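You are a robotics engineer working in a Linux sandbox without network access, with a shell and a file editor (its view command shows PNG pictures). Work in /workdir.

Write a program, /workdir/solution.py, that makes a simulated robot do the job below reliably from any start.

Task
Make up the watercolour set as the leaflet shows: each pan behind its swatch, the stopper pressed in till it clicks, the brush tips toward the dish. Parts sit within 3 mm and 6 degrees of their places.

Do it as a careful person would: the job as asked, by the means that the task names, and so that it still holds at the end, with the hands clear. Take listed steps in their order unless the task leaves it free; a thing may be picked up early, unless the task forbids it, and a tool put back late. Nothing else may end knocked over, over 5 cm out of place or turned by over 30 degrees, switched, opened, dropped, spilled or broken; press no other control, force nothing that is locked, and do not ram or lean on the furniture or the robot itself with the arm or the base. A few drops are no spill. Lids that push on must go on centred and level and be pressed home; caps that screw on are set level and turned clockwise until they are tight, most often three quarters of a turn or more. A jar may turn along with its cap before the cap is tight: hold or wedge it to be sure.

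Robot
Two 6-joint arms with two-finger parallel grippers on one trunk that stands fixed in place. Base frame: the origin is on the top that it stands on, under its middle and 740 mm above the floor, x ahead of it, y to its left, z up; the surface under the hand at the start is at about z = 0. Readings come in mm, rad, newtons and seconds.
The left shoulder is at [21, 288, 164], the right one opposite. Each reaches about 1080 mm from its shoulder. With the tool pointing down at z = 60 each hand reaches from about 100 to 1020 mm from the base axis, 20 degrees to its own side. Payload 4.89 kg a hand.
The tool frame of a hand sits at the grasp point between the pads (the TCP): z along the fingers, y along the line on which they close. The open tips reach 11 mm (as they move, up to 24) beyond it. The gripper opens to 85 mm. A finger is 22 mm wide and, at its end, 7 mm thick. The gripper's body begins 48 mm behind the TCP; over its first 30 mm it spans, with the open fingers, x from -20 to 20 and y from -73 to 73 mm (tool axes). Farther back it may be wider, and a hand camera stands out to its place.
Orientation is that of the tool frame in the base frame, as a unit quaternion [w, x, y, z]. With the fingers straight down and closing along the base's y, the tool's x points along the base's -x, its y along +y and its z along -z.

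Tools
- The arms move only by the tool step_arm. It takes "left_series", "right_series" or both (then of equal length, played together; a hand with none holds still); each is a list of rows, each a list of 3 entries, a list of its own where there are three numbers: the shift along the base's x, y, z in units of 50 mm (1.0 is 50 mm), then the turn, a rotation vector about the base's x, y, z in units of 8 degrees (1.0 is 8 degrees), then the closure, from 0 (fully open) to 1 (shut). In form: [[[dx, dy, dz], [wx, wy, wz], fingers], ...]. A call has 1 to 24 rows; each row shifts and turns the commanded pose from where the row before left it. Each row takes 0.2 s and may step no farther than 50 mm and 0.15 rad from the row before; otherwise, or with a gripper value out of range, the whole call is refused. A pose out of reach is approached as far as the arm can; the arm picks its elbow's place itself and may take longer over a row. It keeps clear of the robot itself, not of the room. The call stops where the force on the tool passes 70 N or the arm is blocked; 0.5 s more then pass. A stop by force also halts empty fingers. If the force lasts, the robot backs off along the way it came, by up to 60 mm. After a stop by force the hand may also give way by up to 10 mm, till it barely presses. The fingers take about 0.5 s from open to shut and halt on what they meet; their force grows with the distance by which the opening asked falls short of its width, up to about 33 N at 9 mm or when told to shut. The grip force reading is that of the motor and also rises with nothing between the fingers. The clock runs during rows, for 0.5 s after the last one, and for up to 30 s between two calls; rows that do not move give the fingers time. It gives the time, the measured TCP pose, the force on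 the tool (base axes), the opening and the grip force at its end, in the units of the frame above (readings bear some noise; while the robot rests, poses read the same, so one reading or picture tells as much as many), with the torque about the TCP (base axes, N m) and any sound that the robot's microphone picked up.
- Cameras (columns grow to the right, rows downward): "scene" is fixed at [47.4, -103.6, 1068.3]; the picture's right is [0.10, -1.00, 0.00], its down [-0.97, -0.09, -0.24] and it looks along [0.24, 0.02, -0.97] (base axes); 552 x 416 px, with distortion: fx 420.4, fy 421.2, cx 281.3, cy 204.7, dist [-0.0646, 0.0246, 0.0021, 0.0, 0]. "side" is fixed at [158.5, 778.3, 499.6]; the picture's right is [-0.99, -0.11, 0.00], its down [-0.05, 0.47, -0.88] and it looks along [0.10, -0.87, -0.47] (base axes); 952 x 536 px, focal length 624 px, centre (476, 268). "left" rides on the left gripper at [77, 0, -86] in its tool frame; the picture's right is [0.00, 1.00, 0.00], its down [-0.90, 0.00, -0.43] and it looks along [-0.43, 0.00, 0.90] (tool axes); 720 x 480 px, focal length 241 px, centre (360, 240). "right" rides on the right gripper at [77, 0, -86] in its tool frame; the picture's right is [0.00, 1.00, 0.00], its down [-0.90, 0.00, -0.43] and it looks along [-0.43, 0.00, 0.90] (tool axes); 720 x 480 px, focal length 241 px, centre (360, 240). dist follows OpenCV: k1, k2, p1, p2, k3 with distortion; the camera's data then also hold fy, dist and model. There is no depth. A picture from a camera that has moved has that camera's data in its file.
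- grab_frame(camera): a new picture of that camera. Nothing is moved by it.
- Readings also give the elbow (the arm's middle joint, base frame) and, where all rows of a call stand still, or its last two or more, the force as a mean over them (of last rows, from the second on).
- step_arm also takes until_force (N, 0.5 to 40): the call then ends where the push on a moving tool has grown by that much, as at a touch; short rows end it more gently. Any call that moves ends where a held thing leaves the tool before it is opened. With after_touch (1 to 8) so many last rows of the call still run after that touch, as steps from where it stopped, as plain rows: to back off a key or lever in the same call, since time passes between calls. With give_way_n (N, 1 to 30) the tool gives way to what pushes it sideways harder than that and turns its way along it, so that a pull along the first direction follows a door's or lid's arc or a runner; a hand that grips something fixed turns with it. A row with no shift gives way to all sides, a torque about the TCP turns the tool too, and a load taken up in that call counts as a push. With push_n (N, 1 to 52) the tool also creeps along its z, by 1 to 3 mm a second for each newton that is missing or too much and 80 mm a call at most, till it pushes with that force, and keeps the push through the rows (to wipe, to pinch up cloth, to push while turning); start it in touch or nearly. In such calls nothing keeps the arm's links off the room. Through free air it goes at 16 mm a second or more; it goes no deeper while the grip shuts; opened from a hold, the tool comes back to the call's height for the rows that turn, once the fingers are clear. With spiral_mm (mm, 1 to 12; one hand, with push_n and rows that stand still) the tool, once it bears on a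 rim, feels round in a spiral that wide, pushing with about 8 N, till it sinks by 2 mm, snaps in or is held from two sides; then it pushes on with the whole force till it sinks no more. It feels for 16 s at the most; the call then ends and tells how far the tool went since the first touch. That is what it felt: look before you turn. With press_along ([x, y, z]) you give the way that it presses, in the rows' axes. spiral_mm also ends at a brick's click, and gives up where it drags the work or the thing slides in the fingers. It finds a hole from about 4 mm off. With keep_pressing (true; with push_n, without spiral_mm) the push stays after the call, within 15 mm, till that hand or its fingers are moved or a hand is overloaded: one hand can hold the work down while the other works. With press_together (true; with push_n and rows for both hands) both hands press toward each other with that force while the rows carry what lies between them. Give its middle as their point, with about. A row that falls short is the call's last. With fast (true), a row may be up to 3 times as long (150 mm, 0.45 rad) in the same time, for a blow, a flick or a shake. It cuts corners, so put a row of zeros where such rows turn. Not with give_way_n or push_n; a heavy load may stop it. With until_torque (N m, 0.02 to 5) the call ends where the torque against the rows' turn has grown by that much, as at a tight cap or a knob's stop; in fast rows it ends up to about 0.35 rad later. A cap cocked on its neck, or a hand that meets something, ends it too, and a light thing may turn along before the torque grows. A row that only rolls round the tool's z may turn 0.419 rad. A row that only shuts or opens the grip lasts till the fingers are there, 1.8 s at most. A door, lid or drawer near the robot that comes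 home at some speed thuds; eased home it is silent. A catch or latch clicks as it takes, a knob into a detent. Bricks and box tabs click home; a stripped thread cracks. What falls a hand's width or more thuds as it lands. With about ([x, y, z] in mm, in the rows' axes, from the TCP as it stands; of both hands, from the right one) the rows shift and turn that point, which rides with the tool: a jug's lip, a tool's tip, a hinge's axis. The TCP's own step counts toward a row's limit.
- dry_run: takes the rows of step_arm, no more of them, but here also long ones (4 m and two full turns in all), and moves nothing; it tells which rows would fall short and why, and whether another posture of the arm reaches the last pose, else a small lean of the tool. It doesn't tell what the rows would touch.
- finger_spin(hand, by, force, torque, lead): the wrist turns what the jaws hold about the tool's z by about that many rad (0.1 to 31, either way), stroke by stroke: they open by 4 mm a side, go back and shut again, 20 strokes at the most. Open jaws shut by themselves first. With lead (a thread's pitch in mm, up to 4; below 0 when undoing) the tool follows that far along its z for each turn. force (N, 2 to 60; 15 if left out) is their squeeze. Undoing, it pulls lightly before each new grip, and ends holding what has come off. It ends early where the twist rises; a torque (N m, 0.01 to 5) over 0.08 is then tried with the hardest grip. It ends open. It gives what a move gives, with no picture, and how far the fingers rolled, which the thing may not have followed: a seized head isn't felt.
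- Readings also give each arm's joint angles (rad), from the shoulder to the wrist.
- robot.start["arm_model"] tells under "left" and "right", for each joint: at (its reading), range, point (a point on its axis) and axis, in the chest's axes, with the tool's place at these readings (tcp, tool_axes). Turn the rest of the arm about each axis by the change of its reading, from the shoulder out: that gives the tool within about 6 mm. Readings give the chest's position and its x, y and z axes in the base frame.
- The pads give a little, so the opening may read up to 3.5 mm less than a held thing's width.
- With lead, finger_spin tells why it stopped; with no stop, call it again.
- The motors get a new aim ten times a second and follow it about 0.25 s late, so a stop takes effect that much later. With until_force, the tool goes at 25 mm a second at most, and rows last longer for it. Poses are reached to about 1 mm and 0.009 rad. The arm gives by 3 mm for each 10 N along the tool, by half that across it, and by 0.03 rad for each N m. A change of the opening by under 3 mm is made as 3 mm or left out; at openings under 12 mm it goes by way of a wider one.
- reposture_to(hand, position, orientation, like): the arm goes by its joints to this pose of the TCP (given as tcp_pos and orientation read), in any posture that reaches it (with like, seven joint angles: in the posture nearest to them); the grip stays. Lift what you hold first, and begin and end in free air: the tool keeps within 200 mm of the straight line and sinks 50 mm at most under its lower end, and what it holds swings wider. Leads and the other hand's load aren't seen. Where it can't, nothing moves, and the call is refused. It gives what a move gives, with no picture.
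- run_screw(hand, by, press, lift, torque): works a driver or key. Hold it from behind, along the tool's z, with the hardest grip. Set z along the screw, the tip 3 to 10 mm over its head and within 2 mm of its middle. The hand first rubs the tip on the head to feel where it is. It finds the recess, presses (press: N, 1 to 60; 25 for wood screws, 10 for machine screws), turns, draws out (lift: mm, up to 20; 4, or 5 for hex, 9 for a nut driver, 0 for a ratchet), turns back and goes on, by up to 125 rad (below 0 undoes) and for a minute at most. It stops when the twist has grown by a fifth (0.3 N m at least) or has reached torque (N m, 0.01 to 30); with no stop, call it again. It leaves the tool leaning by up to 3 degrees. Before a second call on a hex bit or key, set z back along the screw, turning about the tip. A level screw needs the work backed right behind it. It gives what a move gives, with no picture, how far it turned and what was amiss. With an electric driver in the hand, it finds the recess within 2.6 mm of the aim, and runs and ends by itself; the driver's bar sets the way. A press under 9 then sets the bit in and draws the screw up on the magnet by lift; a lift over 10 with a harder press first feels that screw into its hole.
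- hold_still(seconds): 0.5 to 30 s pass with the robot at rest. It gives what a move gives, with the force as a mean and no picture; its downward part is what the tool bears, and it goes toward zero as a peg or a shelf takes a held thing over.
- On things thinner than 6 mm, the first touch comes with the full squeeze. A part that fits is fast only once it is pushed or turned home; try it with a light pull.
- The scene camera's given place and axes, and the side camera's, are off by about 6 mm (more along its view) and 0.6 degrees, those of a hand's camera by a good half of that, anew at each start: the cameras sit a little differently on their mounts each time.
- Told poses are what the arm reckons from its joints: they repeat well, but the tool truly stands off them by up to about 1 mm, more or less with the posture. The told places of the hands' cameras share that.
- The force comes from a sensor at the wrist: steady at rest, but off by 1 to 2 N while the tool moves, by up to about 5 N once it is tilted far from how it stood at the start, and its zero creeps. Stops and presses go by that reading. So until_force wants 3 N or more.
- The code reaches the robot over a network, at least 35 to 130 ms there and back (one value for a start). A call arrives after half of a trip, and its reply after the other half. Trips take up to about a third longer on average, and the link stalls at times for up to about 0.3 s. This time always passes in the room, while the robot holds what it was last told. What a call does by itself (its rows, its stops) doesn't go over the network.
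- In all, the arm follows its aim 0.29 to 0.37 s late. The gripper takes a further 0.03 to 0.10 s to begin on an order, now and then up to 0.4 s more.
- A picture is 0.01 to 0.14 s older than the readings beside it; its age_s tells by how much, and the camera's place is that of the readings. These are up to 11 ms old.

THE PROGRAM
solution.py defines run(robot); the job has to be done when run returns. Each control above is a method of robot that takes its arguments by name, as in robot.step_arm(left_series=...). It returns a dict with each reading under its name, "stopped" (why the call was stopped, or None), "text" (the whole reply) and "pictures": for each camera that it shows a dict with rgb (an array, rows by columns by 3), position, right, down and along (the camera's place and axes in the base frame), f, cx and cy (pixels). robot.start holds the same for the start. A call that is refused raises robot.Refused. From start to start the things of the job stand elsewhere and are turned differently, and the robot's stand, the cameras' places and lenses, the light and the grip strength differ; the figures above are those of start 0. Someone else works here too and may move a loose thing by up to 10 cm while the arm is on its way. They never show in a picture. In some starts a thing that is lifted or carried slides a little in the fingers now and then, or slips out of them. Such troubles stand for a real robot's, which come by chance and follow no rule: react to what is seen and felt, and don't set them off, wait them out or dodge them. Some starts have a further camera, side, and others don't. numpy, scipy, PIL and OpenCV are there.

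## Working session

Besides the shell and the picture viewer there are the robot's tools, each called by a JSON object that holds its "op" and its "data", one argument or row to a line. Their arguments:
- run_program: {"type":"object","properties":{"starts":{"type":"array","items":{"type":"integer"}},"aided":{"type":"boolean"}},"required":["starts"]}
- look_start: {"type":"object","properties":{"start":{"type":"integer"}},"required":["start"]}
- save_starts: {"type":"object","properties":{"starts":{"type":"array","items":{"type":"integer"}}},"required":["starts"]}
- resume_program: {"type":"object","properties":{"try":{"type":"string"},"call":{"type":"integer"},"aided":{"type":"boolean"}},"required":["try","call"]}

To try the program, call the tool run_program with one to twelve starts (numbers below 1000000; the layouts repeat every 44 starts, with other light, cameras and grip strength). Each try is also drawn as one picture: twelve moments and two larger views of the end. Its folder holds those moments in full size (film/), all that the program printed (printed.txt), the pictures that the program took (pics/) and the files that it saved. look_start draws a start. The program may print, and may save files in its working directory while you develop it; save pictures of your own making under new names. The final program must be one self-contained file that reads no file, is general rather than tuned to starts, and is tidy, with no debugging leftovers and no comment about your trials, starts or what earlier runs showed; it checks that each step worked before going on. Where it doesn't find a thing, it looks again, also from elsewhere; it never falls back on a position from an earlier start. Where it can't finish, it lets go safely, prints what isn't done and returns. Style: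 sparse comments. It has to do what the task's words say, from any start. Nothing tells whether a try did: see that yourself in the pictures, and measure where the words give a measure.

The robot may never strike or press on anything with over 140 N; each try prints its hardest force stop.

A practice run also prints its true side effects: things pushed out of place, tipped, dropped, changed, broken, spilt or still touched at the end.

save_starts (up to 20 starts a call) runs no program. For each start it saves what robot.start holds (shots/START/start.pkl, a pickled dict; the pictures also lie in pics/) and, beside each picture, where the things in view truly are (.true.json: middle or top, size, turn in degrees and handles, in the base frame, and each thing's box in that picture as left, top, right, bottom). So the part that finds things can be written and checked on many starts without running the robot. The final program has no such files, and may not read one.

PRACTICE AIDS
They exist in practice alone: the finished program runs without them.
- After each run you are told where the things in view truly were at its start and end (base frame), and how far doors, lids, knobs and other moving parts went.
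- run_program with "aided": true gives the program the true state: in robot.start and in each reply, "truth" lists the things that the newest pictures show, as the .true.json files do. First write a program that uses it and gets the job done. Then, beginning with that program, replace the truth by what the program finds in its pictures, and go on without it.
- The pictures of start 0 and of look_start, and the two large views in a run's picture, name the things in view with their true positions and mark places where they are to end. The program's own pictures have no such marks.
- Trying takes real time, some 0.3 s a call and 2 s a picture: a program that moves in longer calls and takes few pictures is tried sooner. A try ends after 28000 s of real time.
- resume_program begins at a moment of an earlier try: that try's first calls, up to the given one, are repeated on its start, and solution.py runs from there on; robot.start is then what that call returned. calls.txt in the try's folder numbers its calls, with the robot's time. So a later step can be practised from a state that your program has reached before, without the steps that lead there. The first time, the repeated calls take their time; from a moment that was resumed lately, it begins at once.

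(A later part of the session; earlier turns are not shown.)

View /workdir/runs/042_start30035/film.png

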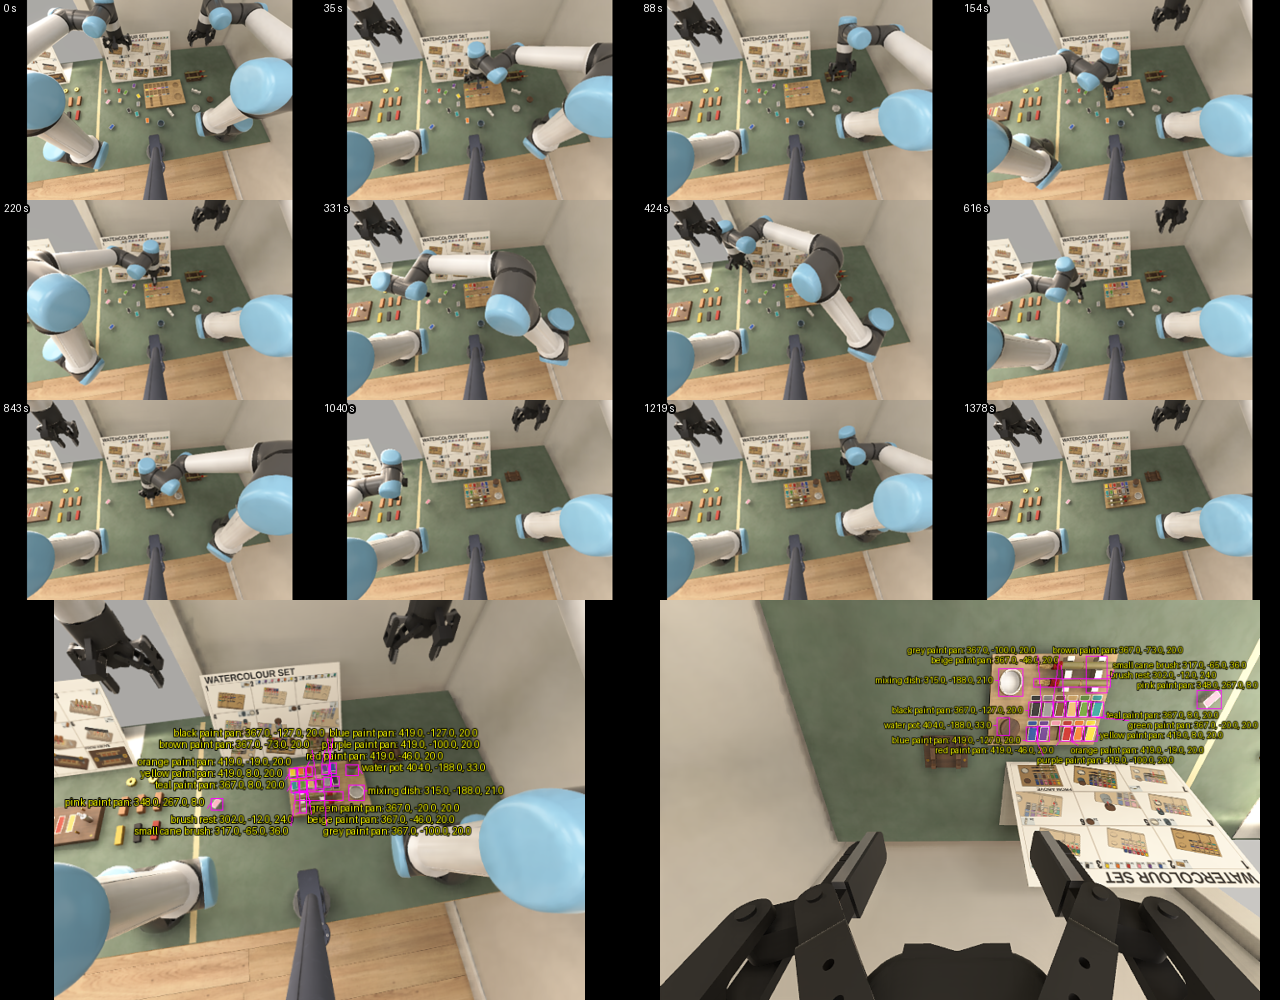

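```bash
cd /workdir && cat src/a_base.py src/b_view.py src/d_edges.py
```

```text
"""Make up the watercolour set in the order of its leaflet.

Lengths are in mm and angles in rad, in the robot's base frame. The tray and each part have a frame of
their own, with its origin under the middle; parts are gripped across their y axis.
"""
import copy
import itertools
import math
from collections import Counter
from contextlib import suppress
from dataclasses import dataclass, field

import cv2
import numpy as np
from scipy.optimize import linear_sum_assignment
from scipy.spatial.distance import cdist
from scipy.spatial.transform import Rotation

PI = math.pi
UP = np.array([0.0, 0.0, 1.0])
HANDS = ('left', 'right')

# The tray: x runs from the yellow swatch toward the pot, y from the brushes toward the back row.
TRAY_SIZE = (256, 182, 18)
TRAY_TOP, FLOOR = 18.0, 12.0
WELLS = [(-107.9 + 27 * i, y) for y in (63.9, 11.9) for i in range(6)]
SWATCH_OFFSET = -22.75
SLOTS = [(-87.8, -52.9), (-25.9, -52.9)]
POT_RECESS, DISH_RECESS = (88.0, 48.0), (88.0, -40.0)
NOTCHES = [(-35.0, -38.0), (-35.0, -68.0)]
NOTCH_FLOOR, STAND_FLOOR, PLUG = FLOOR + 18, 18.0, 8.0
LEAFLET_WIDTH, LEAFLET_HEIGHT, LEAFLET_SLOPE = 418, 268, math.radians(59)

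FAR_WALL, RIGHT_WALL = 640.0, -520.0
ON_TABLE = np.array([4, 4, 0.01, 1e-4, 1e-4, 0.1])
ANYHOW = np.array([4, 4, 5, 0.2, 0.2, 0.1])

CAMERA_AT = np.array([77.0, 0.0, -86.0])
CAMERA_TILT = math.radians(25.5)


def rot(v):
    return cv2.Rodrigues(np.asarray(v, float))[0]


def rotvec(R):
    return Rotation.from_matrix(R).as_rotvec()


def rz(a):
    return rot([0, 0, a])


def norm(v):
    return np.linalg.norm(v, axis=-1)


def unit(v):
    v = np.asarray(v, float)
    return v / np.maximum(norm(v), 1e-9)[..., None]


def wrap(a, period=2 * PI):
    return (a + period / 2) % period - period / 2


def corners(xs, ys, zs):
    return np.array(list(itertools.product(xs, ys, zs)), float)


@dataclass
class Pose:
    p: np.ndarray
    R: np.ndarray = field(default_factory=lambda: np.eye(3))

    def __post_init__(self):
        self.p = np.array(self.p, float)

    def __call__(self, points):
        return np.asarray(points, float) @ self.R.T + self.p

    def __matmul__(self, other):
        return Pose(self(other.p), self.R @ other.R)

    def inv(self):
        return Pose(-self.p @ self.R, self.R.T)

    def shifted(self, d):
        return Pose(self.p + d, self.R)

    def at_height(self, z):
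        return Pose([self.p[0], self.p[1], z], self.R)

    @property
    def yaw(self):
        return math.atan2(self.R[1, 0] - self.R[0, 1], self.R[0, 0] + self.R[1, 1])

    @property
    def tilt(self):
        return math.acos(min(1.0, max(-1.0, self.R[2, 2])))


def flat(x, y, z=0.0, yaw=0.0):
    return Pose([x, y, z], rz(yaw))


def pointing_down(yaw=0.0, lean=0.0):
    """Tool axes. At yaw 0 the camera is on the robot's side; a lean above 0 lowers it."""
    return rz(yaw) @ rot([0, -lean, 0]) @ np.diag([-1.0, 1.0, -1.0])


def tip_reach(opening):
    """How far the finger tips stand beyond the TCP."""
    return math.sqrt(57.15 ** 2 - (opening / 2 - 5) ** 2) - 32.9


TABLE_COLOUR = np.array([0.86, 1.0, 0.88], np.float32)


def hand_outline(opening):
    """Convex pieces, in the tool frame, that cover the gripper as its own camera sees it."""
    t, h = tip_reach(opening) - 3, opening / 2
    pieces = [corners((-20, 20), (-40, 40), (-50, -84))]
    for s in (1, -1):
        end = corners((-11, 11), (s * h, s * (h + 7)), (t,))
        root = corners((-11, 11), (s * h, s * (h + 14)), (t - 38,))
        knuckle = corners((-18, 18), (s * (h - 1), s * (h + 19)), (t - 46,))
        elbow = corners((-14, 14), (s * (h + 20), s * (h + 33)), (t - 53,))
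        foot = corners((-18, 18), (s * 4, s * (62 + 0.3 * h)), (-75,))
        pieces += [np.r_[end, root], np.r_[root, knuckle], np.r_[knuckle, elbow, foot]]
    return pieces


class View:
    """A hand camera's picture, in colours that make the table's green 1 and white neutral."""

    def __init__(self, picture, hand, mount, opening, links, gain=None, leaflet=None):
        rgb = np.asarray(picture['rgb'], np.float32)
        self.hand, self.opening, self.links, self.leaflet = hand, opening, links, leaflet
        self.size = np.array(rgb.shape[1::-1])
        self.f = np.array([picture['f'], picture.get('fy', picture['f'])], float)
        self.c = np.array([picture['cx'], picture['cy']], float)
        if np.any(picture.get('dist', 0)):
            K = np.array([[self.f[0], 0, self.c[0]], [0, self.f[1], self.c[1]], [0, 0, 1]])
            rgb = cv2.undistort(rgb, K, np.asarray(picture['dist'], float))
        axes = np.array([picture['right'], picture['down'], picture['along']], float)
        self.told = Pose(picture['position'], Rotation.from_matrix(axes.T).as_matrix())
        c, s = math.cos(CAMERA_TILT), math.sin(CAMERA_TILT)
        self.tool = self.told @ Pose(CAMERA_AT, np.array([[0, -c, -s], [1, 0, 0], [0, -s, c]])).inv()
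        self.gain = self.table_gain(rgb, gain)
        self.img = np.maximum(rgb, 4) * self.gain
        self.set_mount(mount)

    @staticmethod
    def table_gain(rgb, earlier):
        px = cv2.blur(rgb, (5, 5))[::4, ::4].reshape(-1, 3) + 1
        px = px[px[:, 1] > 35]
        if earlier is None:
            green = px[px[:, 1] ** 2 > 1.2 * px[:, 0] * px[:, 2]]
            green = green[green[:, 0] < 1.08 * green[:, 1]]
            return TABLE_COLOUR / np.median(green if len(green) > 200 else px, 0)
        n = px * earlier / TABLE_COLOUR
        green = n[(np.abs(np.log(n[:, ::2] / n[:, 1:2])) < 0.06).all(1), 1]
        return earlier / np.float32(np.median(green)) if len(green) > 1500 else earlier

    def set_mount(self, mount):
        self.mount, self.camera = mount, self.told @ Pose(mount[:3], rot(mount[3:]))
        self.C = self.camera.p
        self._depth = None

    def local(self, points):
        return (np.asarray(points, float) - self.C) @ self.camera.R

    def project(self, points):
        q = self.local(points)
        return q[..., :2] / np.maximum(q[..., 2:], 1e-2) * self.f + self.c

    def ray(self, uv):
        q = (np.asarray(uv, float) - self.c) / self.f
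        return unit(np.concatenate([q, np.ones_like(q[..., :1])], -1) @ self.camera.R.T)

    def sample(self, uv):
        grid = np.clip(uv, -9, 9999).astype(np.float32).reshape(len(uv), -1, 2)
        out = cv2.remap(self.img, grid, None, cv2.INTER_LINEAR, borderMode=cv2.BORDER_REPLICATE)
        return out.reshape(uv.shape[:-1] + (3,))

    @property
    def depth(self):
        """How far each pixel sees before the robot or the leaflet is in the way."""
        if self._depth is None:
            w, h = map(int, self.size)
            rays = self.ray(np.stack(np.meshgrid(np.arange(3, w, 6), np.arange(3, h, 6)), -1))
            to = self.links[:, :3] - self.C
            along = rays @ to.T
            half = along ** 2 - norm(to) ** 2 + (self.links[:, 3] + 3) ** 2
            depth = np.where((half > 0) & (along > 0), along - np.sqrt(np.abs(half)), 2000).min(-1)
            if self.leaflet is not None:
                origin, rays = self.leaflet.inv()(self.C), rays @ self.leaflet.R
                normal = np.array([-math.sin(LEAFLET_SLOPE), 0, math.cos(LEAFLET_SLOPE)])
                t = (3 - origin @ normal) / np.minimum(rays @ normal, -1e-3)
                hit = origin + t[..., None] * rays
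                on = (np.abs(hit[..., 1]) < LEAFLET_WIDTH / 2 + 4) & (hit[..., 2] < LEAFLET_HEIGHT + 8) & (t > 0)
                depth = np.where(on, np.minimum(t, depth), depth)
            depth = cv2.resize(depth.astype(np.float32), (w, h), interpolation=cv2.INTER_NEAREST)
            self._depth = depth = cv2.erode(depth, np.ones((5, 5), np.uint8))
            depth[:3] = depth[-3:] = depth[:, :3] = depth[:, -3:] = 0
            for piece in hand_outline(self.opening):
                self.hide(self.tool(piece))
        return self._depth

    def hide(self, points):
        hull = cv2.convexHull(np.clip(self.project(points), -4000, 4000).round().astype(np.int32))
        cv2.fillConvexPoly(self.depth, hull, 0)
        cv2.polylines(self.depth, [hull], True, 0, 4)

    def without(self, solids):
        """A copy in which some convex solids count as hidden."""
        depth, view = self.depth.copy(), copy.copy(self)
        view._depth = depth
        for solid in solids:
            if self.local(solid)[:, 2].min() > 20:
                view.hide(solid)
        return view

    def sees(self, points):
        x, y = np.clip(self.project(points), 0, self.size - 1).round().astype(int).T
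        return (self.depth[y, x] > norm(points - self.C)) & (self.local(points)[:, 2] > 20)


class TopView:
    """Pictures fused on a level plane, with the colour measures that tell the parts apart."""

    def __init__(self, views, window, z, res):
        x0, y0, x1, y1 = window
        self.origin, self.res = np.array([x0, y0], float), res
        size = (int((x1 - x0) / res) + 1, int((y1 - y0) / res) + 1)
        total, weight = np.zeros(size[::-1] + (3,), np.float32), np.zeros(size[::-1], np.float32)
        xs, ys = (x0 + res * np.arange(size[0]))[None], (y0 + res * np.arange(size[1]))[:, None]
        for v in views:
            K = np.array([[v.f[0], 0, v.c[0]], [0, v.f[1], v.c[1]], [0, 0, 1]])
            plane = v.camera.R.T @ np.c_[[res, 0, 0], [0, res, 0], np.array([x0, y0, z]) - v.C]
            ahead = plane[2, 0] * (xs - x0) / res + plane[2, 1] * (ys - y0) / res + plane[2, 2] > 5
            far = np.sqrt((xs - v.C[0]) ** 2 + (ys - v.C[1]) ** 2 + (z - v.C[2]) ** 2).astype(np.float32)
            depth = cv2.warpPerspective(v.depth, K @ plane, size, flags=cv2.WARP_INVERSE_MAP | cv2.INTER_NEAREST)
            w = (ahead & (depth > far)) * (300 / far) ** 6
            rgb = cv2.warpPerspective(v.img, K @ plane, size, flags=cv2.WARP_INVERSE_MAP | cv2.INTER_LINEAR)
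            total += rgb * w[..., None]
            weight += w
        self.seen = (weight > 2e-3).astype(np.float32)
        self.rgb = np.where(self.seen[..., None] > 0, total / np.maximum(weight, 1e-9)[..., None], TABLE_COLOUR)
        r, g, b = cv2.split(np.log(self.rgb))
        self.white = np.minimum(np.minimum(r, g), b)
        self.light, self.red, self.blue = g, r - g, b - g

    def at(self, img, points):
        xy = ((np.asarray(points)[..., :2] - self.origin) / self.res).astype(np.float32)
        return cv2.remap(img.astype(np.float32), xy.reshape(1, -1, 2), None, cv2.INTER_LINEAR).reshape(xy.shape[:-1])

    def like(self, red, blue, width):
        return np.exp(-0.5 * ((self.red - red) ** 2 + (self.blue - blue) ** 2) / width ** 2).astype(np.float32)

    @property
    def table(self):
        return self.like(*np.log(TABLE_COLOUR[::2]), 0.07) * self.seen

    def ring(self, img, inner, outer):
        n = int(outer / self.res) + 1
        r = np.hypot(*np.mgrid[-n:n + 1, -n:n + 1]) * self.res
        kernel = (np.clip((outer - r) / self.res + 0.5, 0, 1) * np.clip((r - inner) / self.res + 0.5, 0, 1))
        return cv2.filter2D(img, -1, (kernel / kernel.sum()).astype(np.float32))

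    def sweep(self, score, maps, yaws):
        """The best of score(box) over the yaws; box(i, x, y, w, h) is map i's mean over a turned box."""
        h, w = self.seen.shape
        best, best_yaw = np.full((h, w), -9, np.float32), np.zeros((h, w), np.float32)
        for yaw in yaws:
            c, s = abs(math.cos(yaw)), abs(math.sin(yaw))
            size = (int(w * c + h * s) + 2, int(w * s + h * c) + 2)
            M = cv2.getRotationMatrix2D((w / 2, h / 2), math.degrees(yaw), 1)
            M[:, 2] += (size[0] - w) / 2, (size[1] - h) / 2
            turned = [cv2.warpAffine(m, M, size) for m in maps]
            means = {}

            def box(i, x, y, bw, bh):
                if (i, bw, bh) not in means:
                    means[i, bw, bh] = cv2.blur(turned[i], tuple(int(d / self.res) // 2 * 2 + 1 for d in (bw, bh)))
                shift = np.array([[1, 0, -x / self.res], [0, 1, -y / self.res]])
                return cv2.warpAffine(means[i, bw, bh], shift, size)

            found = cv2.warpAffine(score(box), M, (w, h), flags=cv2.WARP_INVERSE_MAP | cv2.INTER_LINEAR)
            best_yaw[found > best] = yaw
            np.maximum(best, found, out=best)
        return best, best_yaw

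    def peaks(self, score, yaw, least, apart, count):
        score, found = score.copy(), []
        for _ in range(count):
            _, top, _, at = cv2.minMaxLoc(score)
            if top < least:
                break
            found.append((top, *(self.origin + self.res * np.array(at)), 0.0 if yaw is None else float(yaw[at[::-1]])))
            cv2.circle(score, at, int(apart / self.res), -9, -1)
        return found


BLUE, LIGHT, RED = np.array([(0.1, 0.2, 0.7), (0.35, 0.45, 0.2), (0.5, -0.5, 0.0)])
ANY = np.zeros(3)


def edge_line(a, b, out, rise, step=2.0):
    """Rows of point, direction, outward normal, and the colour mix that rises outward."""
    a, b = np.array(a, float), np.array(b, float)
    n = max(2, int(norm(b - a) / step) + 1)
    return np.c_[np.linspace(a, b, n), np.tile(np.r_[unit(b - a), out, rise], (n, 1))]


def edge_box(x, y, z, w, h, rise, step=2.0, trim=2.0):
    rows = []
    for s in (1, -1):
        ex, ey = x + s * w / 2, y + s * h / 2
        rows.append(edge_line((ex, y - h / 2 + trim, z), (ex, y + h / 2 - trim, z), (s, 0, 0), rise, step))
        rows.append(edge_line((x - w / 2 + trim, ey, z), (x + w / 2 - trim, ey, z), (0, s, 0), rise, step))
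    return np.concatenate(rows)


def edge_circle(x, y, z, r, rise, n=48):
    a = np.arange(n) * 2 * PI / n
    out = np.c_[np.cos(a), np.sin(a), np.zeros(n)]
    return np.c_[[x, y, z] + r * out, np.cross(UP, out), out, np.tile(rise, (n, 1))]


def edge_silhouette(view, pose, solid):
    """The outline of a convex solid as this view sees it."""
    eye = pose.inv()(view.C)
    hull = solid[cv2.convexHull(view.project(pose(solid)).astype(np.float32), returnPoints=False).ravel()]
    rows = []
    for a, b in zip(hull, np.roll(hull, -1, 0)):
        out = unit(np.cross(b - a, a - eye))
        n = max(1, round(norm(b - a) / 2.5))
        points = a + (np.arange(n)[:, None] + 0.5) / n * (b - a)
        rows.append(np.c_[points, np.tile(np.r_[unit(b - a), out * np.sign(out @ (a - solid.mean(0))), ANY], (n, 1))])
    return np.concatenate(rows)


def cylinder(r, z0, z1):
    return np.concatenate([edge_circle(0, 0, z, r, ANY, 40)[:, :3] for z in (z0, z1)])


def tray_outline():
    return edge_box(0, 0, TRAY_TOP, *TRAY_SIZE[:2], (-1, 0, 0), 6, 5)


def tray_edges():
    rows = [tray_outline()]
    for x, y in WELLS:
        rows.append(edge_box(x, y, TRAY_TOP, 21.1, 32.2, (0.6, 0.4, 0), 5, 4))
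        rows.append(edge_box(x + 0.1, y + SWATCH_OFFSET, TRAY_TOP + 0.4, 19.0, 8.2, BLUE, 3, 2.5))
    rows += [edge_box(x, y, TRAY_TOP, 15.0, 62.9, (0.6, 0.4, 0), 4, 3) for x, y in SLOTS]
    rows.append(edge_circle(*POT_RECESS, TRAY_TOP, 20.7, (0.6, 0.4, 0), 32))
    rows.append(edge_circle(*DISH_RECESS, TRAY_TOP, 24.7, (0.6, 0.4, 0), 32))
    return np.concatenate(rows)


@dataclass
class Matches:
    view: View
    points: np.ndarray
    pixels: np.ndarray
    normals: np.ndarray
    sought: int

    def linearise(self, pose):
        """Misses in pixels, their slope by the points' places in the camera's frame, and those places."""
        q = self.view.local(pose(self.points))
        miss = ((q[:, :2] / q[:, 2:] * self.view.f + self.view.c - self.pixels) * self.normals).sum(1)
        g = self.normals * self.view.f / q[:, 2:]
        return miss, np.c_[g, -(g * q[:, :2]).sum(1) / q[:, 2]], q

    def agreeing(self, pose):
        """How many points lie on their edges, allowing for the glare that widens bright things."""
        miss = self.linearise(pose)[0]
        return max(int((np.abs(miss - glare) < 0.9).sum()) for glare in (-0.4, 0, 0.4))


def hue_first(step):
    """The colour mix that shows up a step between two colours, with its hue counting for more than a shadow."""
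    level = step.mean(1, keepdims=True)
    return (level + 8 * (step - level)) / np.maximum(np.hypot(2.4 * level, 4 * norm(step - level)[:, None]), 1e-6)


def match_edges(view, edges, pose, reach, least=0.05):
    """Looks for each edge point across its edge, up to reach pixels from where the pose puts it."""
    P = pose(edges[:, :3])
    seen = view.sees(P)
    edges, P = edges[seen], P[seen]
    uv = view.project(P)
    if not len(P):
        return Matches(view, P, uv, uv, 0)
    along = unit(view.project(P + 0.1 * edges[:, 3:6] @ pose.R.T) - uv)
    across = along[:, ::-1] * [-1, 1]
    outward = ((view.project(P + 0.1 * edges[:, 6:9] @ pose.R.T) - uv) * across).sum(1)
    across *= np.where(outward < 0, -1, 1)[:, None]
    s = np.arange(-reach - 1, reach + 1.01, 0.5)
    line = uv[:, None] + s[None, :, None] * across[:, None]
    profile = sum(view.sample(line + k * along[:, None]) for k in (-1.2, 0, 1.2)) / 3
    step = profile[:, -3:].mean(1) - profile[:, :3].mean(1)
    mix = np.where(edges[:, 9:].any(1, keepdims=True), edges[:, 9:], hue_first(step))
    profile = (profile * mix[:, None]).sum(2)
    slope = profile[:, 2:] - profile[:, :-2]
    a, b, c = slope[:, :-2], slope[:, 1:-1], slope[:, 2:]
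    s = s[2:-2]
    strength = np.where((b >= a) & (b >= c), b, -1)
    i = (strength * (1 - 0.5 * (s / reach) ** 2)).argmax(1)
    a, b, c, strength = (m[np.arange(len(i)), i] for m in (a, b, c, strength))
    offset = s[i] + 0.25 * (a - c) / np.minimum(a - 2 * b + c, -1e-6)
    ok = strength > least
    return Matches(view, edges[ok, :3], (uv + offset[:, None] * across)[ok], across[ok], len(edges))


def robust(miss, scale):
    return 1 / (1 + (miss / scale) ** 2) ** 2


@dataclass
class Fit:
    pose: Pose
    support: float
    count: int


def fit_pose(views, edges_of, start, leeway, reaches, axes=np.eye(3), pivot=(0, 0, 0), least=0.05):
    """Refines a pose on edges. leeway: how far it may well be off, in shifts and turns on the given axes."""
    pose, prior = start, np.diag(1 / np.asarray(leeway, float) ** 2)
    for reach in reaches:
        matches = [match_edges(v, edges_of(v, pose), pose, reach, least) for v in views]
        for scale in (reach, max(0.8, reach / 2), max(0.8, reach / 4)):
            centre = pose(pivot)
            away = np.r_[(centre - start(pivot)) @ axes, rotvec(pose.R @ start.R.T) @ axes]
            H, b = prior.copy(), prior @ away
            for m in matches:
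                miss, g, _ = m.linearise(pose)
                g = g @ m.view.camera.R.T
                J = np.c_[g @ axes, np.cross(pose(m.points) - centre, g) @ axes]
                w = robust(miss, scale) / max(0.7, scale / 2) ** 2
                H += J.T @ (J * w[:, None])
                b += J.T @ (w * miss)
            step = -np.linalg.solve(H, b)
            turn = rot(axes @ step[3:])
            pose = Pose(centre + axes @ step[:3] + turn @ (pose.p - centre), turn @ pose.R)
    count = sum(m.agreeing(pose) for m in matches)
    sought = sum(m.sought for m in matches)
    return Fit(pose, count / max(sought, 1), count)


def calibrate(views, tray, mounts):
    """Finds how each camera truly sits on its hand, along with the tray's pose, from views of the tray."""
    outline, edges = tray_outline(), tray_edges()
    mounts = {h: m.copy() for h, m in mounts.items()}
    prior = np.r_[np.full(3, 1e-6), np.tile(1 / np.array([4, 4, 4, 0.007, 0.007, 0.007]) ** 2, 2)]
    for turn, reach in enumerate((14, 10, 6, 4, 3, 2, 2)):
        matches = [match_edges(v, outline if turn < 3 else edges, tray, reach) for v in views]
        for scale in (reach, max(1, reach / 2), max(1, reach / 4)):
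            H, b = np.diag(prior), prior * np.r_[0, 0, 0, mounts['left'], mounts['right']]
            for m in matches:
                miss, g, q = m.linearise(tray)
                world = g @ m.view.camera.R.T
                J = np.zeros((len(miss), 15))
                J[:, :3] = np.c_[world[:, :2], np.cross(tray(m.points) - tray.p, world)[:, 2]]
                k = 3 + 6 * HANDS.index(m.view.hand)
                J[:, k:k + 6] = -np.c_[g, np.cross(q, g)]
                w = robust(miss, scale) / 9
                H += J.T @ (J * w[:, None])
                b += J.T @ (w * miss)
            step = -np.linalg.solve(H, b)
            tray = flat(tray.p[0] + step[0], tray.p[1] + step[1], 0, tray.yaw + step[2])
            mounts = {h: mounts[h] + step[3 + 6 * i:9 + 6 * i] for i, h in enumerate(HANDS)}
            for v in views:
                v.set_mount(mounts[v.hand])
    return tray, mounts
```

```bash
cd /workdir && cat src/e_find.py
```

```text
def mean_colour(views, points):
    total, weight = np.zeros(3), 1e-12
    for v in views:
        w = v.sees(points) * (200 / norm(points - v.C)) ** 6
        total, weight = total + w @ np.log(v.sample(v.project(points))), weight + w.sum()
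    return total / weight


def colour_gap(a, b):
    """How unlike two paints are; brightness counts for less than hue, and dark channels for less than bright ones."""
    d = 2 * (np.logaddexp(a, 0) - np.logaddexp(b, 0))
    level = d.mean(-1, keepdims=True)
    return np.hypot(norm(d - level), 0.35 * level[..., 0])


def swatch_colours(views, tray):
    return np.array([mean_colour(views, tray(corners((x - 5, x, x + 5), y + SWATCH_OFFSET + np.array([-1, 1]),
                                                     (TRAY_TOP,)))) for x, y in WELLS])


def find_tray(views):
    top = TopView(views, (0, -480, 720, 480), TRAY_TOP, 5)
    wood = top.like(0.16, -0.32, 0.09)
    w, h, _ = TRAY_SIZE
    score, yaw = top.sweep(lambda box: 2 * box(0, 0, 0, w, h) - 1.5 * box(0, 0, 0, w + 40, h + 40), [wood],
                           np.radians(np.arange(0, 180, 4)))
    for _, x, y, yaw in top.peaks(score, yaw, 0.25, 100, 1):
        bare = corners(range(50, 125, 8), (-78, -4, 4, 78), (0,))
        both = [flat(x, y, 0, yaw), flat(x, y, 0, yaw + PI)]
        swatches = np.array([(u, v + SWATCH_OFFSET, 0) for u, v in WELLS])
        return max(both, key=lambda t: top.at(wood, t(bare)).mean() - top.at(wood, t(swatches)).mean())
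    return None


def find_leaflet(views):
    """The pose of the middle of the leaflet's lower edge, with x pointing behind it."""
    top = TopView(views, (250, -520, 720, 520), 4, 3)
    paper, w = top.like(0, -0.02, 0.06) * (top.light > 0.1), LEAFLET_WIDTH

    def score(box):
        ends = np.maximum(*[box(0, 8, s * (w / 2 + 20), 9, 20) for s in (1, -1)])
        return box(0, 8, 0, 9, w) - box(0, -10, 0, 9, w) - 0.3 * ends

    for _, x, y, yaw in top.peaks(*top.sweep(score, [paper], np.radians(np.arange(-40, 41, 1.5))), 0.3, 100, 1):
        run = np.array([1 / math.tan(LEAFLET_SLOPE), 0, 1])
        left, right = np.array([0, w / 2, 6]), np.array([0, -w / 2, 6])
        edges = np.r_[edge_line(left, right, (-1, 0, 0), -BLUE, 8),
                      edge_line(left, left + 150 * run, (0, 1, 0), -BLUE, 8),
                      edge_line(right, right + 150 * run, (0, -1, 0), -BLUE, 8)]
        return fit_pose(views, lambda v, p: edges, flat(x, y, 0, yaw), ON_TABLE * 5, (14, 8, 4)).pose
    return None


def find_bounds(views):
    """How far the table top is seen to go, ahead and to the right."""
    top = TopView(views, (100, -760, 860, 400), 0, 4)
    table = top.table > 0.4
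    rows = np.nonzero(table[:, :100].mean(1) > 0.3)[0]
    right = top.origin[1] + top.res * rows.min() if len(rows) else RIGHT_WALL
    columns = np.nonzero(table[int((right + 20 - top.origin[1]) / top.res):].mean(0) > 0.12)[0]
    return top.origin[0] + top.res * columns.max() if len(columns) else FAR_WALL, right


def style(leans, along=0.0, up=0.0):
    return [(math.radians(lean), np.array([along, 0, up])) for lean in leans]


class Kind:
    """What a sort of part looks like and how it is held.

    period: the turn after which it looks the same (0 if round). seen_at, res, least: the height, grain and least
    score of the top view in which it is sought. grip: where the finger tips go. turns: the ways round to grip it.
    styles: batches of the tool's lean and the grip's offset, in the order in which they are tried. sway: how far
    it is likely to swing in the grip. entry: how deep it goes into its place. needs: what it rests on there.
    """
    period, turns, entry, sway = 0, np.arange(24) * PI / 12, 6.0, 0.003
    paint, needs, leeway, frame = np.zeros((1, 3)), None, ANYHOW, flat(0, 0)
    styles = [style([0, -12, 12]), style([-24, 22]), style([0, -12], up=3.8), style([-36]), style([-48])]

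    def __init__(self):
        self.upright = self
        rolls = {0: (0,), PI: (0, PI / 2), 2 * PI: ()}[self.period]
        self.fallen = [Fallen(self, PI / 2, roll) for roll in rolls] + [Fallen(self, PI, roll) for roll in rolls[:1]]

    def tint(self, top):
        return np.clip((top.white - 0.2) / 0.25, 0, 1)

    def spot(self, views, window, z, count):
        top = TopView(views, window, z + self.seen_at, self.res)
        return [flat(x, y, z, yaw) for _, x, y, yaw in top.peaks(*self.score(top), self.least, 14, count)]

    def fit(self, views, pose, colour, leeway=ON_TABLE, reaches=(4, 3, 2), axes=np.eye(3)):
        return fit_pose(views, lambda v, p: self.edges(v, p, colour), pose, leeway, reaches, axes, self.grip)

    def shows_top(self, views, pose, colour):
        """Above 0 where the views bear out that the part's top is where a pose has it, below 0 where they deny it."""
        top = pose(self.size[2] * UP)
        facing = [v for v in views if v.sees(top[None])[0] and unit(v.C - top) @ pose.R[:, 2] > 0.2]
        return self.fit(facing, pose, colour, ANYHOW / 10, (2, 2)).support - 0.7 if facing else 0.0

    def width(self, turn):
        return self.size[int(abs(math.cos(turn)) > 0.5)]

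    def hold(self, turn, lean, offset):
        """The tool's pose in the part's frame."""
        R, (x, _, z) = pointing_down(turn, lean), self.grip + offset
        low = z + 11 * abs(math.sin(lean))
        middle = min((low + self.size[2]) / 2, low + 8)
        ahead = (middle - low) / math.cos(lean) - tip_reach(self.width(turn))
        return Pose([x, 0, middle] + R[:, 2] * ahead, R)

    def ways_round(self, pose):
        turns = {0: np.arange(12) * PI / 6, PI: (0, PI), 2 * PI: (0,)}[self.period]
        return [pose @ flat(0, 0, 0, turn) for turn in turns]

    def landings(self, goal, turn, lean):
        """The poses in which a grip may set the part down at a goal."""
        return self.ways_round(goal)

    def hull(self):
        x, y, z = self.size / 2
        return corners((-x, x), (-y, y), (0, 2 * z)) if self.period else cylinder(x, 0, 2 * z)

    def spheres(self):
        x, y, z = self.size / 2
        if not self.period:
            return np.c_[cylinder(x - 3, 3, 2 * z - 3)[::4], np.full(20, 3)]
        points = corners(*[np.linspace(3 - h, h - 3, 2 + int(h / 10)) for h in (x, y)], (3, 2 * z - 3))
        return np.c_[points, np.full(len(points), 3)]


class Fallen(Kind):
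    """A part upside down, or on its side with its top toward x. It is righted by quarter turns of the hand."""
    res, least = 1.5, 0.35
    styles = [style([-50, 40, -56, 34]), style([0, -12, 12]), style([-24, 22, 0], up=4)]

    def __init__(self, upright, pitch, roll):
        R = rot([0, pitch, 0]) @ rz(roll)
        self.upright, self.size = upright, np.abs(R @ upright.size)
        self.grip, self.seen_at = self.size[2] / 2 * UP, self.size[2] - 0.15 * self.size[2] * (not upright.period)
        self.frame = Pose(self.grip - R[:, 2] * upright.size[2] / 2, R)
        self.period = upright.period if pitch == PI else 2 * PI
        self.turns = upright.turns if pitch == PI else (0, PI, PI / 2, -PI / 2)

    def hull(self):
        return self.frame(self.upright.hull())

    def spheres(self):
        return carry(self.frame, self.upright.spheres())

    def edges(self, view, pose, colour):
        hull = self.hull()
        top = hull[hull[:, 2] > hull[:, 2].max() - 0.01]
        return np.concatenate([edge_silhouette(view, pose, solid) for solid in (hull, top) if len(solid) > 3])

    def score(self, top):
        w, h, _ = self.size * (1 if self.period else 0.9)

        def patch(box):
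            around = [box(0, s * (w / 2 + 5), 0, 4, h) for s in (1, -1)]
            around += [box(0, 0, s * (h / 2 + 5), w, 4) for s in (1, -1)]
            return box(0, 0, 0, w - 2, h - 2) - np.mean(around, 0)

        return top.sweep(patch, [self.upright.tint(top)], np.radians(np.arange(0, 180, 10)))

    def hold(self, turn, lean, offset):
        R, slant = pointing_down(turn, lean), 0.95 if abs(lean) > 0.5 else abs(lean)
        room = min(self.size[2], self.width(turn + PI / 2)) if abs(lean) > 0.5 else self.size[2]
        depth = min(6, (room / 2 - 2 - 11 * math.sin(slant)) / math.cos(slant)) - offset[2]
        return Pose(self.grip + R[:, 2] * (depth - tip_reach(self.width(turn))), R)

    def landings(self, goal, turn, lean):
        """A steep lean is for tipping the part toward upright. Its top never lands facing the robot's trunk."""
        R = np.eye(3)
        if abs(lean) > 0.5:
            R = rot(rz(turn)[:, 1] * math.copysign(PI / 2, lean))
            if (R @ self.frame.R)[2, 2] < self.frame.R[2, 2] + 0.5:
                return []
        tipped = Pose(-R @ self.grip * (1, 1, 0) - (self.hull() @ R[2]).min() * UP, R)
        poses = [goal @ flat(0, 0, 0, yaw) @ tipped for yaw in np.arange(8) * PI / 4]
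        return [pose for pose in poses if (pose @ self.frame).R[0, 2] > -0.3]


class Pan(Kind):
    size, period = np.array([20, 31, 15.0]), PI
    grip, turns = (0, 0, 6.8), (0, PI, PI / 2, -PI / 2)
    seen_at, res, least = 15, 1.0, 0.15
    paint = corners((-4, 0, 4), (-9, -3, 3, 9), (15,))

    def edges(self, view, pose, colour):
        mix = np.maximum(2 - np.exp(colour), 0.05)
        return edge_box(0, 0, 15.3, 16.4, 27.4, mix / mix.sum(), 1.5)

    def score(self, top):
        def rim(box):
            sides = [box(0, 9.1 * s, 0, 1, 25) - np.maximum(box(0, 5.5 * s, 0, 1, 21), box(0, 13 * s, 0, 1, 25))
                     for s in (1, -1)]
            sides += [box(0, 0, 14.6 * s, 15, 1) - np.maximum(box(0, 0, 11 * s, 11, 1), box(0, 0, 18.5 * s, 15, 1))
                      for s in (1, -1)]
            sides = np.minimum(sides, 0.4)
            return sides.mean(0) + sides.min(0)

        return top.sweep(rim, [top.white], np.radians(np.arange(0, 180, 7.5)))


class Rest(Kind):
    size, period = np.array([14, 62, 24.0]), PI
    grip, turns, sway = (0, 0, 7.8), (PI / 2, -PI / 2, 0, PI), 0.03
    seen_at, res, least = 22, 1.5, 0.15

    def edges(self, view, pose, colour):
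        flats = [(-30, -24.5, 24), (-18.5, -11.5, 18), (-5.5, 5.5, 24), (11.5, 18.5, 18), (24.5, 30, 24)]
        rows = [edge_line((7 * s, a, z), (7 * s, b, z), (s, 0, 0), -BLUE, 1.5) for a, b, z in flats for s in (1, -1)]
        return np.concatenate(rows + [edge_line((-5, 31 * s, 24), (5, 31 * s, 24), (0, s, 0), -BLUE, 1.2)
                                      for s in (1, -1)])

    def score(self, top):
        def bar(box):
            inside = np.minimum.reduce([box(0, 0, y, 9, 17) for y in (-20, 0, 20)])
            around = [box(0, 13 * s, 0, 4, 56) for s in (1, -1)] + [box(0, 0, 37 * s, 10, 4) for s in (1, -1)]
            return inside - 0.5 * np.mean(around, 0) - 0.5 * np.max(around, 0)

        return top.sweep(bar, [np.clip(top.white, -0.15, 0.6)], np.radians(np.arange(0, 180, 6)))

    @staticmethod
    def notches(views, pose):
        """Above 0 where the notches show as bands of light and dark, below 0 where the rest is plain there."""
        bands, y = [], np.linspace(-27, 27, 37)
        for v in views:
            x, _, z = unit(pose.inv()(v.C) - 24 * UP)
            line = pose(corners((0,), y, (24,)) if z > abs(x) else corners((7 * np.sign(x),), y, (21.5,)))
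            seen = v.sees(line)
            if seen.sum() > 18 and max(z, abs(x)) > 0.3:
                light = np.log(v.sample(v.project(line[seen]))).mean(1)
                bands.append(np.std(light - np.polyval(np.polyfit(y[seen], light, 2), y[seen])))
        return np.mean(bands) - 0.035 if bands else 0.0

    def fit(self, views, *args, **options):
        fit = super().fit(views, *args, **options)
        fit.support *= self.notches(views, fit.pose) >= 0
        return fit

    def shows_top(self, views, pose, colour):
        return self.notches(views, pose) if pose.tilt > 1 else super().shows_top(views, pose, colour)


class Dish(Kind):
    size, grip = np.array([48, 48, 18.0]), (0, 0, 7.5)
    seen_at, res, least = 18, 1.0, 0.15

    def edges(self, view, pose, colour):
        return np.r_[edge_circle(0, 0, 18, 24, -BLUE, 60), edge_circle(0, 0, 18, 21, LIGHT, 40)]

    def score(self, top):
        white = np.clip(top.white, -0.15, 0.6)
        neutral = top.ring(top.like(0, 0, 0.06), 0, 22)
        return (top.ring(white, 21, 24) - top.ring(white, 26, 30)) * neutral, None


class Pot(Kind):
    size, grip = np.array([40, 40, 42.0]), (0, 0, 18.0)
    seen_at, res, least = 42, 1.0, 0.2

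    def edges(self, view, pose, colour):
        return np.r_[edge_circle(0, 0, 42, 20, -BLUE), edge_circle(0, 0, 42, 17, LIGHT)]

    def tint(self, top):
        return top.like(-0.27, 0.14, 0.13)

    def score(self, top):
        rim = top.ring(top.light, 17, 20) - top.ring(top.light, 11, 15.5)
        return top.ring(self.tint(top), 0, 20) * (0.4 + np.clip(rim, 0, 1)), None


class Stopper(Kind):
    size, grip, entry = np.array([40, 40, 20.0]), (0, 0, 8.5), PLUG
    seen_at, res, least, needs = 20, 1.5, 0.4, Pot
    head = np.r_[cylinder(20.5, 8, 19), cylinder(19.5, 19, 20)]

    def edges(self, view, pose, colour):
        return edge_silhouette(view, pose, self.head)

    def hull(self):
        return np.r_[cylinder(15, 0, 8), cylinder(20.7, 8, 20)]

    def tint(self, top):
        return top.like(0.2, -0.17, 0.09)

    def score(self, top):
        brown = self.tint(top)
        return top.ring(brown, 0, 19) - top.ring(brown, 23, 31), None


class Brush(Kind):
    size, period = np.array([154, 12, 12.0]), 2 * PI
    grip, turns, sway = (-22, 0, -4.0), (0, PI), 0.03
    styles = [style([0, -12, 12]), style([-24, 22]), style([0, -12], up=5.5), style([-36])]
    styles += [style([0, -12, 22, -24], along, 5.5) for along in (11, -11, 52, 30, -30, -46, 62)]
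    seen_at, res, least, needs, leeway = 9, 1.5, 0.45, Rest, ANYHOW * (1, 1, 1, 0.001, 1, 1)
    handle = np.r_[cylinder(6, -75.5, 27.5), cylinder(4.5, -77, -76)][:, [2, 0, 1]] + [0, 0, 6]

    def edges(self, view, pose, colour):
        rows = edge_silhouette(view, pose, self.handle)
        arcs = [edge_circle(0, 0, x, 6.6, -RED, 28) for x in (27.5, 45)]
        for arc, s in zip(arcs, (-1, 1)):
            arc[:, 6:9] = 0, 0, s
            arc[:, :9] = arc[:, [2, 0, 1, 5, 3, 4, 8, 6, 7]]
        arcs = np.concatenate(arcs)
        arcs = arcs[unit(arcs[:, 1:3]) @ unit((pose.inv()(view.C) - [0, 0, 6])[1:]) > 0.4]
        arcs[:, 2] += 6
        return np.r_[rows[rows[:, 0] < 24], arcs]

    def score(self, top):
        def stick(box):
            flanks = np.maximum(box(0, -25, 13, 90, 4), box(0, -25, -13, 90, 4))
            return 0.5 * (box(0, -25, 0, 100, 7) - flanks + box(1, 36, 0, 15, 7))

        return top.sweep(stick, [top.like(0.05, -0.43, 0.1), np.clip(top.red - 0.4, 0, 0.8) / 0.8],
                         np.radians(np.arange(0, 360, 5)))


KINDS = PAN, REST, DISH, POT, STOPPER, BRUSH = Pan(), Rest(), Dish(), Pot(), Stopper(), Brush()
```

```bash
cd /workdir && cat src/h_eyes.py
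```

```text
# Camera places for the left hand, as x, y, z, yaw and lean in degrees; the right hand's are mirrored.
SURVEY = [(290, 300, 310, 0, -25), (290, 290, 300, 0, 5), (290, 60, 300, 0, 5), (250, 20, 300, 0, -25),
          (300, -70, 230, 60, -8), (300, 70, 230, -80, -8)]
TABLE = (-40, -620, 680, 560)


def window_round(point, reach):
    return point[0] - reach, point[1] - reach, point[0] + reach, point[1] + reach


def in_window(pose, window):
    return ((pose.p[:2] > window[:2]) & (pose.p[:2] < window[2:])).all()


def nearest_views(views, point, count=4):
    point = np.asarray(point, float)
    return sorted((v for v in views if v.sees(point[None])[0]), key=lambda v: norm(v.C - point))[:count]


class Body:
    """Both arms in the room: moving about and looking."""

    def __init__(self, robot):
        self.arms = [Arm(robot, hand) for hand in HANDS]
        self.active, self.room = self.arms[0], Room()

    def other(self, arm):
        return self.arms[arm is self.arms[0]]

    def travel(self, arm, goal, opening=None, step=49, **carried):
        space = Space(self.room, arm, self.other(arm).body(), arm.openings_to(opening), **carried)
        legs = next(filter(arm.can_follow, space.routes(arm.pose, goal, arm.q, planning=False)), None)
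        if legs is None:
            raise Trouble(f'there is no free way for the {arm.hand} hand')
        for i, leg in enumerate(legs):
            arm.reach(*leg, step=step, opening=opening if i or len(legs) == 1 else None, hold=i == len(legs) - 1)

    def park(self, arm, park=0):
        """Takes an arm to one of its waiting places; the other arm makes way where it has to."""
        other = self.other(arm)
        for way in (None, *range(len(other.parks))):
            with suppress(Trouble):
                if arm.parked != park:
                    if way is not None and other.parked != way:
                        self.travel(other, other.parks[way])
                        other.parked = way
                    self.travel(arm, arm.parks[park])
                    arm.parked = park
                return
        raise Trouble(f'the {arm.hand} arm cannot get out of the way')

    def use(self, arm, park=0):
        self.park(self.other(arm), park)
        self.active = arm

    def usable_parks(self, arm):
        """The places where the other arm can wait, its present one first, each with the room it takes."""
        other = self.other(arm)
        space = Space(self.room, other, arm.body()[:5], FULL_OPENING)
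        order = sorted(range(len(other.parks)), key=lambda k: k != other.parked)
        return [(k, other.body(other.parks[k])) for k in order if space.fits(other.parks[k]) > 0]

    def look(self, arm):
        links = np.r_[arm.chain.links(arm.q)[:Chain.WRIST.start], self.other(arm).body(), MAST]
        return arm.picture(links, self.room.leaflet)

    def look_round(self):
        views = []
        for arm in (self.active, self.other(self.active)):
            self.use(arm)
            for x, y, z, yaw, lean in SURVEY:
                pose = camera_pose((x, y * arm.side, z), math.radians(yaw * arm.side), math.radians(lean))
                try:
                    self.travel(arm, pose, FULL_OPENING)
                    views.append(self.look(arm))
                except Trouble as trouble:
                    print(f'One view left out: {trouble}')
        return views

    def look_at(self, point, distance, earlier=()):
        """A picture of a point from where it is in plain sight, and not from the side of the earlier views."""
        options = []
        for arm in self.arms:
            park, others = self.usable_parks(arm)[0]
            space = Space(self.room, arm, others, FULL_OPENING)
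            for yaw, lean in itertools.product(np.arange(12) * PI / 6, np.radians([-22, -5, 12])):
                sight = rz(yaw) @ [math.sin(CAMERA_TILT + lean), 0, -math.cos(CAMERA_TILT + lean)]
                pose = camera_pose(point - distance * sight, yaw, lean)
                q = arm.chain.inverse(pose)
                if q is None or (space.spare(q, pose) < COMFORT / 2).any():
                    continue
                line = np.c_[point - np.linspace(25, distance, 12)[:, None] * sight, np.full(12, 15)]
                if min(gap(line, np.r_[others, MAST, arm.chain.links(q)[:Chain.WRIST.start]]),
                       self.room.leaflet_gaps(line).min() + 10) < 0:
                    continue
                alike = max((unit(point - v.C) @ sight for v in earlier), default=0)
                cost = np.abs(q - arm.q).max() + 2 * (arm is not self.active) + lean
                options.append((cost + 12 * max(alike - 0.8, 0) + 20 * (alike > 0.95), arm, park, pose))
        for _, arm, park, pose in sorted(options, key=lambda o: o[0])[:6]:
            try:
                self.use(arm, park)
                self.travel(arm, pose, FULL_OPENING)
                return [self.look(arm)]
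            except Trouble:
                continue
        return []

    def locate_tray(self):
        """Looks round for the tray. Gives the views, and the cameras' true mounts as these show them."""
        views = []
        for _ in range(2):
            views += self.look_round()
            tray = find_tray(views)
            if tray is not None:
                tray, mounts = calibrate(views, tray, {arm.hand: arm.mount for arm in self.arms})
                self.room.set_tray(tray)
                self.room.tray_doubted = False
                return views, mounts
        raise Lost('the tray was not found')

    def survey(self):
        """Finds the tray, the cameras' true mounts, the leaflet, the walls and the parts."""
        room = self.room
        views, mounts = self.locate_tray()
        for arm in self.arms:
            arm.mount = mounts[arm.hand]
        room.leaflet = find_leaflet(views)
        for view in views:
            view.leaflet = room.leaflet
            view.set_mount(view.mount)
        room.far, room.right = find_bounds(views)
        for part, colour in zip(room.parts, swatch_colours(views, room.tray)):
            part.colour = colour
        self.take_stock(views, TABLE, 0.5, laid_out=True)
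        for part in room.parts:
            if part.kind is BRUSH and part.pose is not None and part.pose.p[2] > 0:
                room.add_stand(part.pose)

    def see_tray(self, view, near, solids=()):
        """The tray as this very picture shows it, round a point and apart from what stands in front."""
        room = self.room
        view = view.without([p.solid() for p in room.parts if p.placed] + list(solids))
        edges = tray_edges()
        edges = edges[norm(room.tray(edges[:, :3]) - near) < 170]
        for reaches in ((4, 2, 2), (10, 6, 3, 2), (20, 12, 6, 3, 2)):
            fit = fit_pose([view], lambda v, p: edges, room.tray, (3, 3, 1, 0.004, 0.004, 0.02), reaches,
                           pivot=room.tray.inv()(near))
            if fit.support > 0.7:
                break
        dbg('  tray', fit.support, fit.count, fit.pose.p - room.tray.p, np.degrees(fit.pose.yaw - room.tray.yaw))
        if fit.support < 0.62:
            room.tray_doubted = True
            raise Trouble('the tray is not where it was')
        room.set_tray(fit.pose)
        return fit.pose

    def guesses(self, kind, views, window, laid_out):
        """Rough poses for loose things of one kind. As first laid out, they stand on the table or the brush stand."""
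        room = self.room
        levels = [0.0, STAND_FLOOR] if kind is BRUSH else [0.0]
        poses = [room.tray @ p.place for p in room.parts if p.kind.upright is kind and not p.placed and not laid_out]
        wider = window + np.array([-1, -1, 1, 1]) * (max(kind.size) / 2 + 12)
        for z in levels if laid_out else (0.0, 9.0, TRAY_TOP, 28.0):
            for pose in kind.spot(views, wider, z, 30 if kind is PAN else 8):
                on_leaflet = room.leaflet is not None and room.leaflet_gaps(np.r_[pose.p[:2], 0, 0][None])[0] < 3
                if not on_leaflet and not (room.on_tray(pose.p) and (laid_out or z == 0)):
                    poses.append(pose)
        return [pose for pose in poses if in_window(pose, window)]

    def sightings(self, kind, views, window, laid_out, known):
        """Things of one kind other than the known ones, each as its quality, pose and colour."""
        room, found, distinct = self.room, [], []
        levels = np.array([0.0, TRAY_TOP] + [p.place.p[2] for p in room.parts if p.kind.upright is kind])
        for pose in self.guesses(kind, views, window, laid_out):
            near = nearest_views(views, pose(kind.seen_at * UP))
            colour, fits = mean_colour(near, pose(kind.paint)), []
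            if not laid_out and len(near) > 1:
                fit = kind.fit(near, pose, colour, kind.leeway, (5, 4, 3, 2), pose.R)
                level = levels[np.abs(levels - fit.pose.p[2]).argmin()]
                if fit.pose.tilt < 0.07 and abs(fit.pose.p[2] - level) < 2.5:
                    pose = flat(*fit.pose.p[:2], level, fit.pose.yaw)
                else:
                    fits.append((fit, 0.08))
            if pose.p[2] in levels:
                fits.append((kind.fit(near, pose, colour), 0))
            least = 0.66 if room.on_tray(pose.p) else 0.5
            found += [(fit.support - doubt, fit.pose, colour) for fit, doubt in fits
                      if fit.support - doubt > least and fit.count > 20 and room.could_lie(kind, fit.pose, known)]
        for sighting in sorted(found, key=lambda s: -s[0]):
            if all(norm(sighting[1].p[:2] - s[1].p[:2]) > 14 for s in distinct):
                distinct.append(sighting)
        return distinct

    def take_stock(self, views, window, least=0.75, laid_out=False):
        """Brings the places of the loose parts in a window up to date, from sightings of some least quality."""
        for kind in KINDS:
            alike = [p for p in self.room.parts if p.kind.upright is kind]
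            wanted = [p for p in alike if not p.placed and (p.doubted or in_window(p.pose, window))]
            if not wanted:
                continue
            found = self.sightings(kind, views, window, laid_out, [p for p in alike if p not in wanted])
            found = [sighting for sighting in found if sighting[0] > least]
            cost = np.full((len(wanted), len(found) + len(wanted)), 1.0)
            for (i, part), (j, (quality, pose, colour)) in itertools.product(enumerate(wanted), enumerate(found)):
                cost[i, j] = 0.5 * (1 - quality) + self.room.colour_miss(part, colour)
                if part.pose is not None:
                    cost[i, j] += 0.05 * min(norm(pose.p - part.pose.p) / 50, 1) - 0.1
            for i, j in zip(*linear_sum_assignment(cost)):
                part = wanted[i]
                if j < len(found):
                    part.kind, part.pose, part.doubted = kind, found[j][1], False
                    if laid_out and kind is PAN:
                        part.colour = 0.4 * part.colour + 0.6 * found[j][2]
                    dbg('stock', part.name, part.pose.p, np.degrees(part.pose.yaw), np.degrees(part.pose.tilt), found[j][0], cost[i, j])
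                elif not part.doubted:
                    part.doubted = len(nearest_views(views, part.pose(kind.size[2] * UP))) > 1

    def find_fallen(self, part, views, window):
        """Takes a part to be the best sighting of its sort on its side or upside down, if there is one."""
        upright = part.kind.upright
        known = [p for p in self.room.parts if p is not part and p.pose is not None and not p.doubted]
        found = [(quality, kind, pose) for kind in upright.fallen
                 for quality, pose, colour in self.sightings(kind, views, window, False, known)
                 if quality > 0.7 and upright.shows_top(views, pose, colour) <= 0]
        if found:
            _, kind, pose = max(found, key=lambda sighting: sighting[0])
            ways = (pose, pose @ flat(0, 0, 0, PI))
            part.pose = max(ways, key=lambda way: upright.shows_top(views, way @ kind.frame, part.colour))
            part.kind, part.doubted = kind, False
            dbg('fallen', part.name, kind.size, part.pose.p, np.degrees(part.pose.yaw), np.degrees(part.pose.tilt), _, np.array([upright.shows_top(views, way @ kind.frame, part.colour) for way in ways]))

    def is_seen(self, part, views, window):
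        self.take_stock(views, window)
        if part.doubted and len(views) > 2:
            self.find_fallen(part, views, window)
        return not part.doubted

    def search(self, part):
        """Looks for a part round the place where it was last, then all over the table."""
        views = []
        if part.pose is not None:
            point = np.r_[part.pose.p[:2], 10]
            for distance in (220, 220, 290):
                views += self.look_at(point, distance, views)
                if len(views) > 1 and self.is_seen(part, views, window_round(point, 150)):
                    return
        views += self.look_round()
        if self.is_seen(part, views, TABLE):
            return
        for x, y in itertools.product((370, 220, 520, 70), (-420, -250, -85, 85, 250, 420)):
            point = np.array([x, y, 10.0])
            more = self.look_at(point, 240)
            views += more
            if more and self.is_seen(part, nearest_views(views, point, 3), window_round(point, 130)):
                return
        self.take_stock(views, TABLE, 0.55)
        if part.doubted:
            raise Lost(f'the {part.name} was not found')
```

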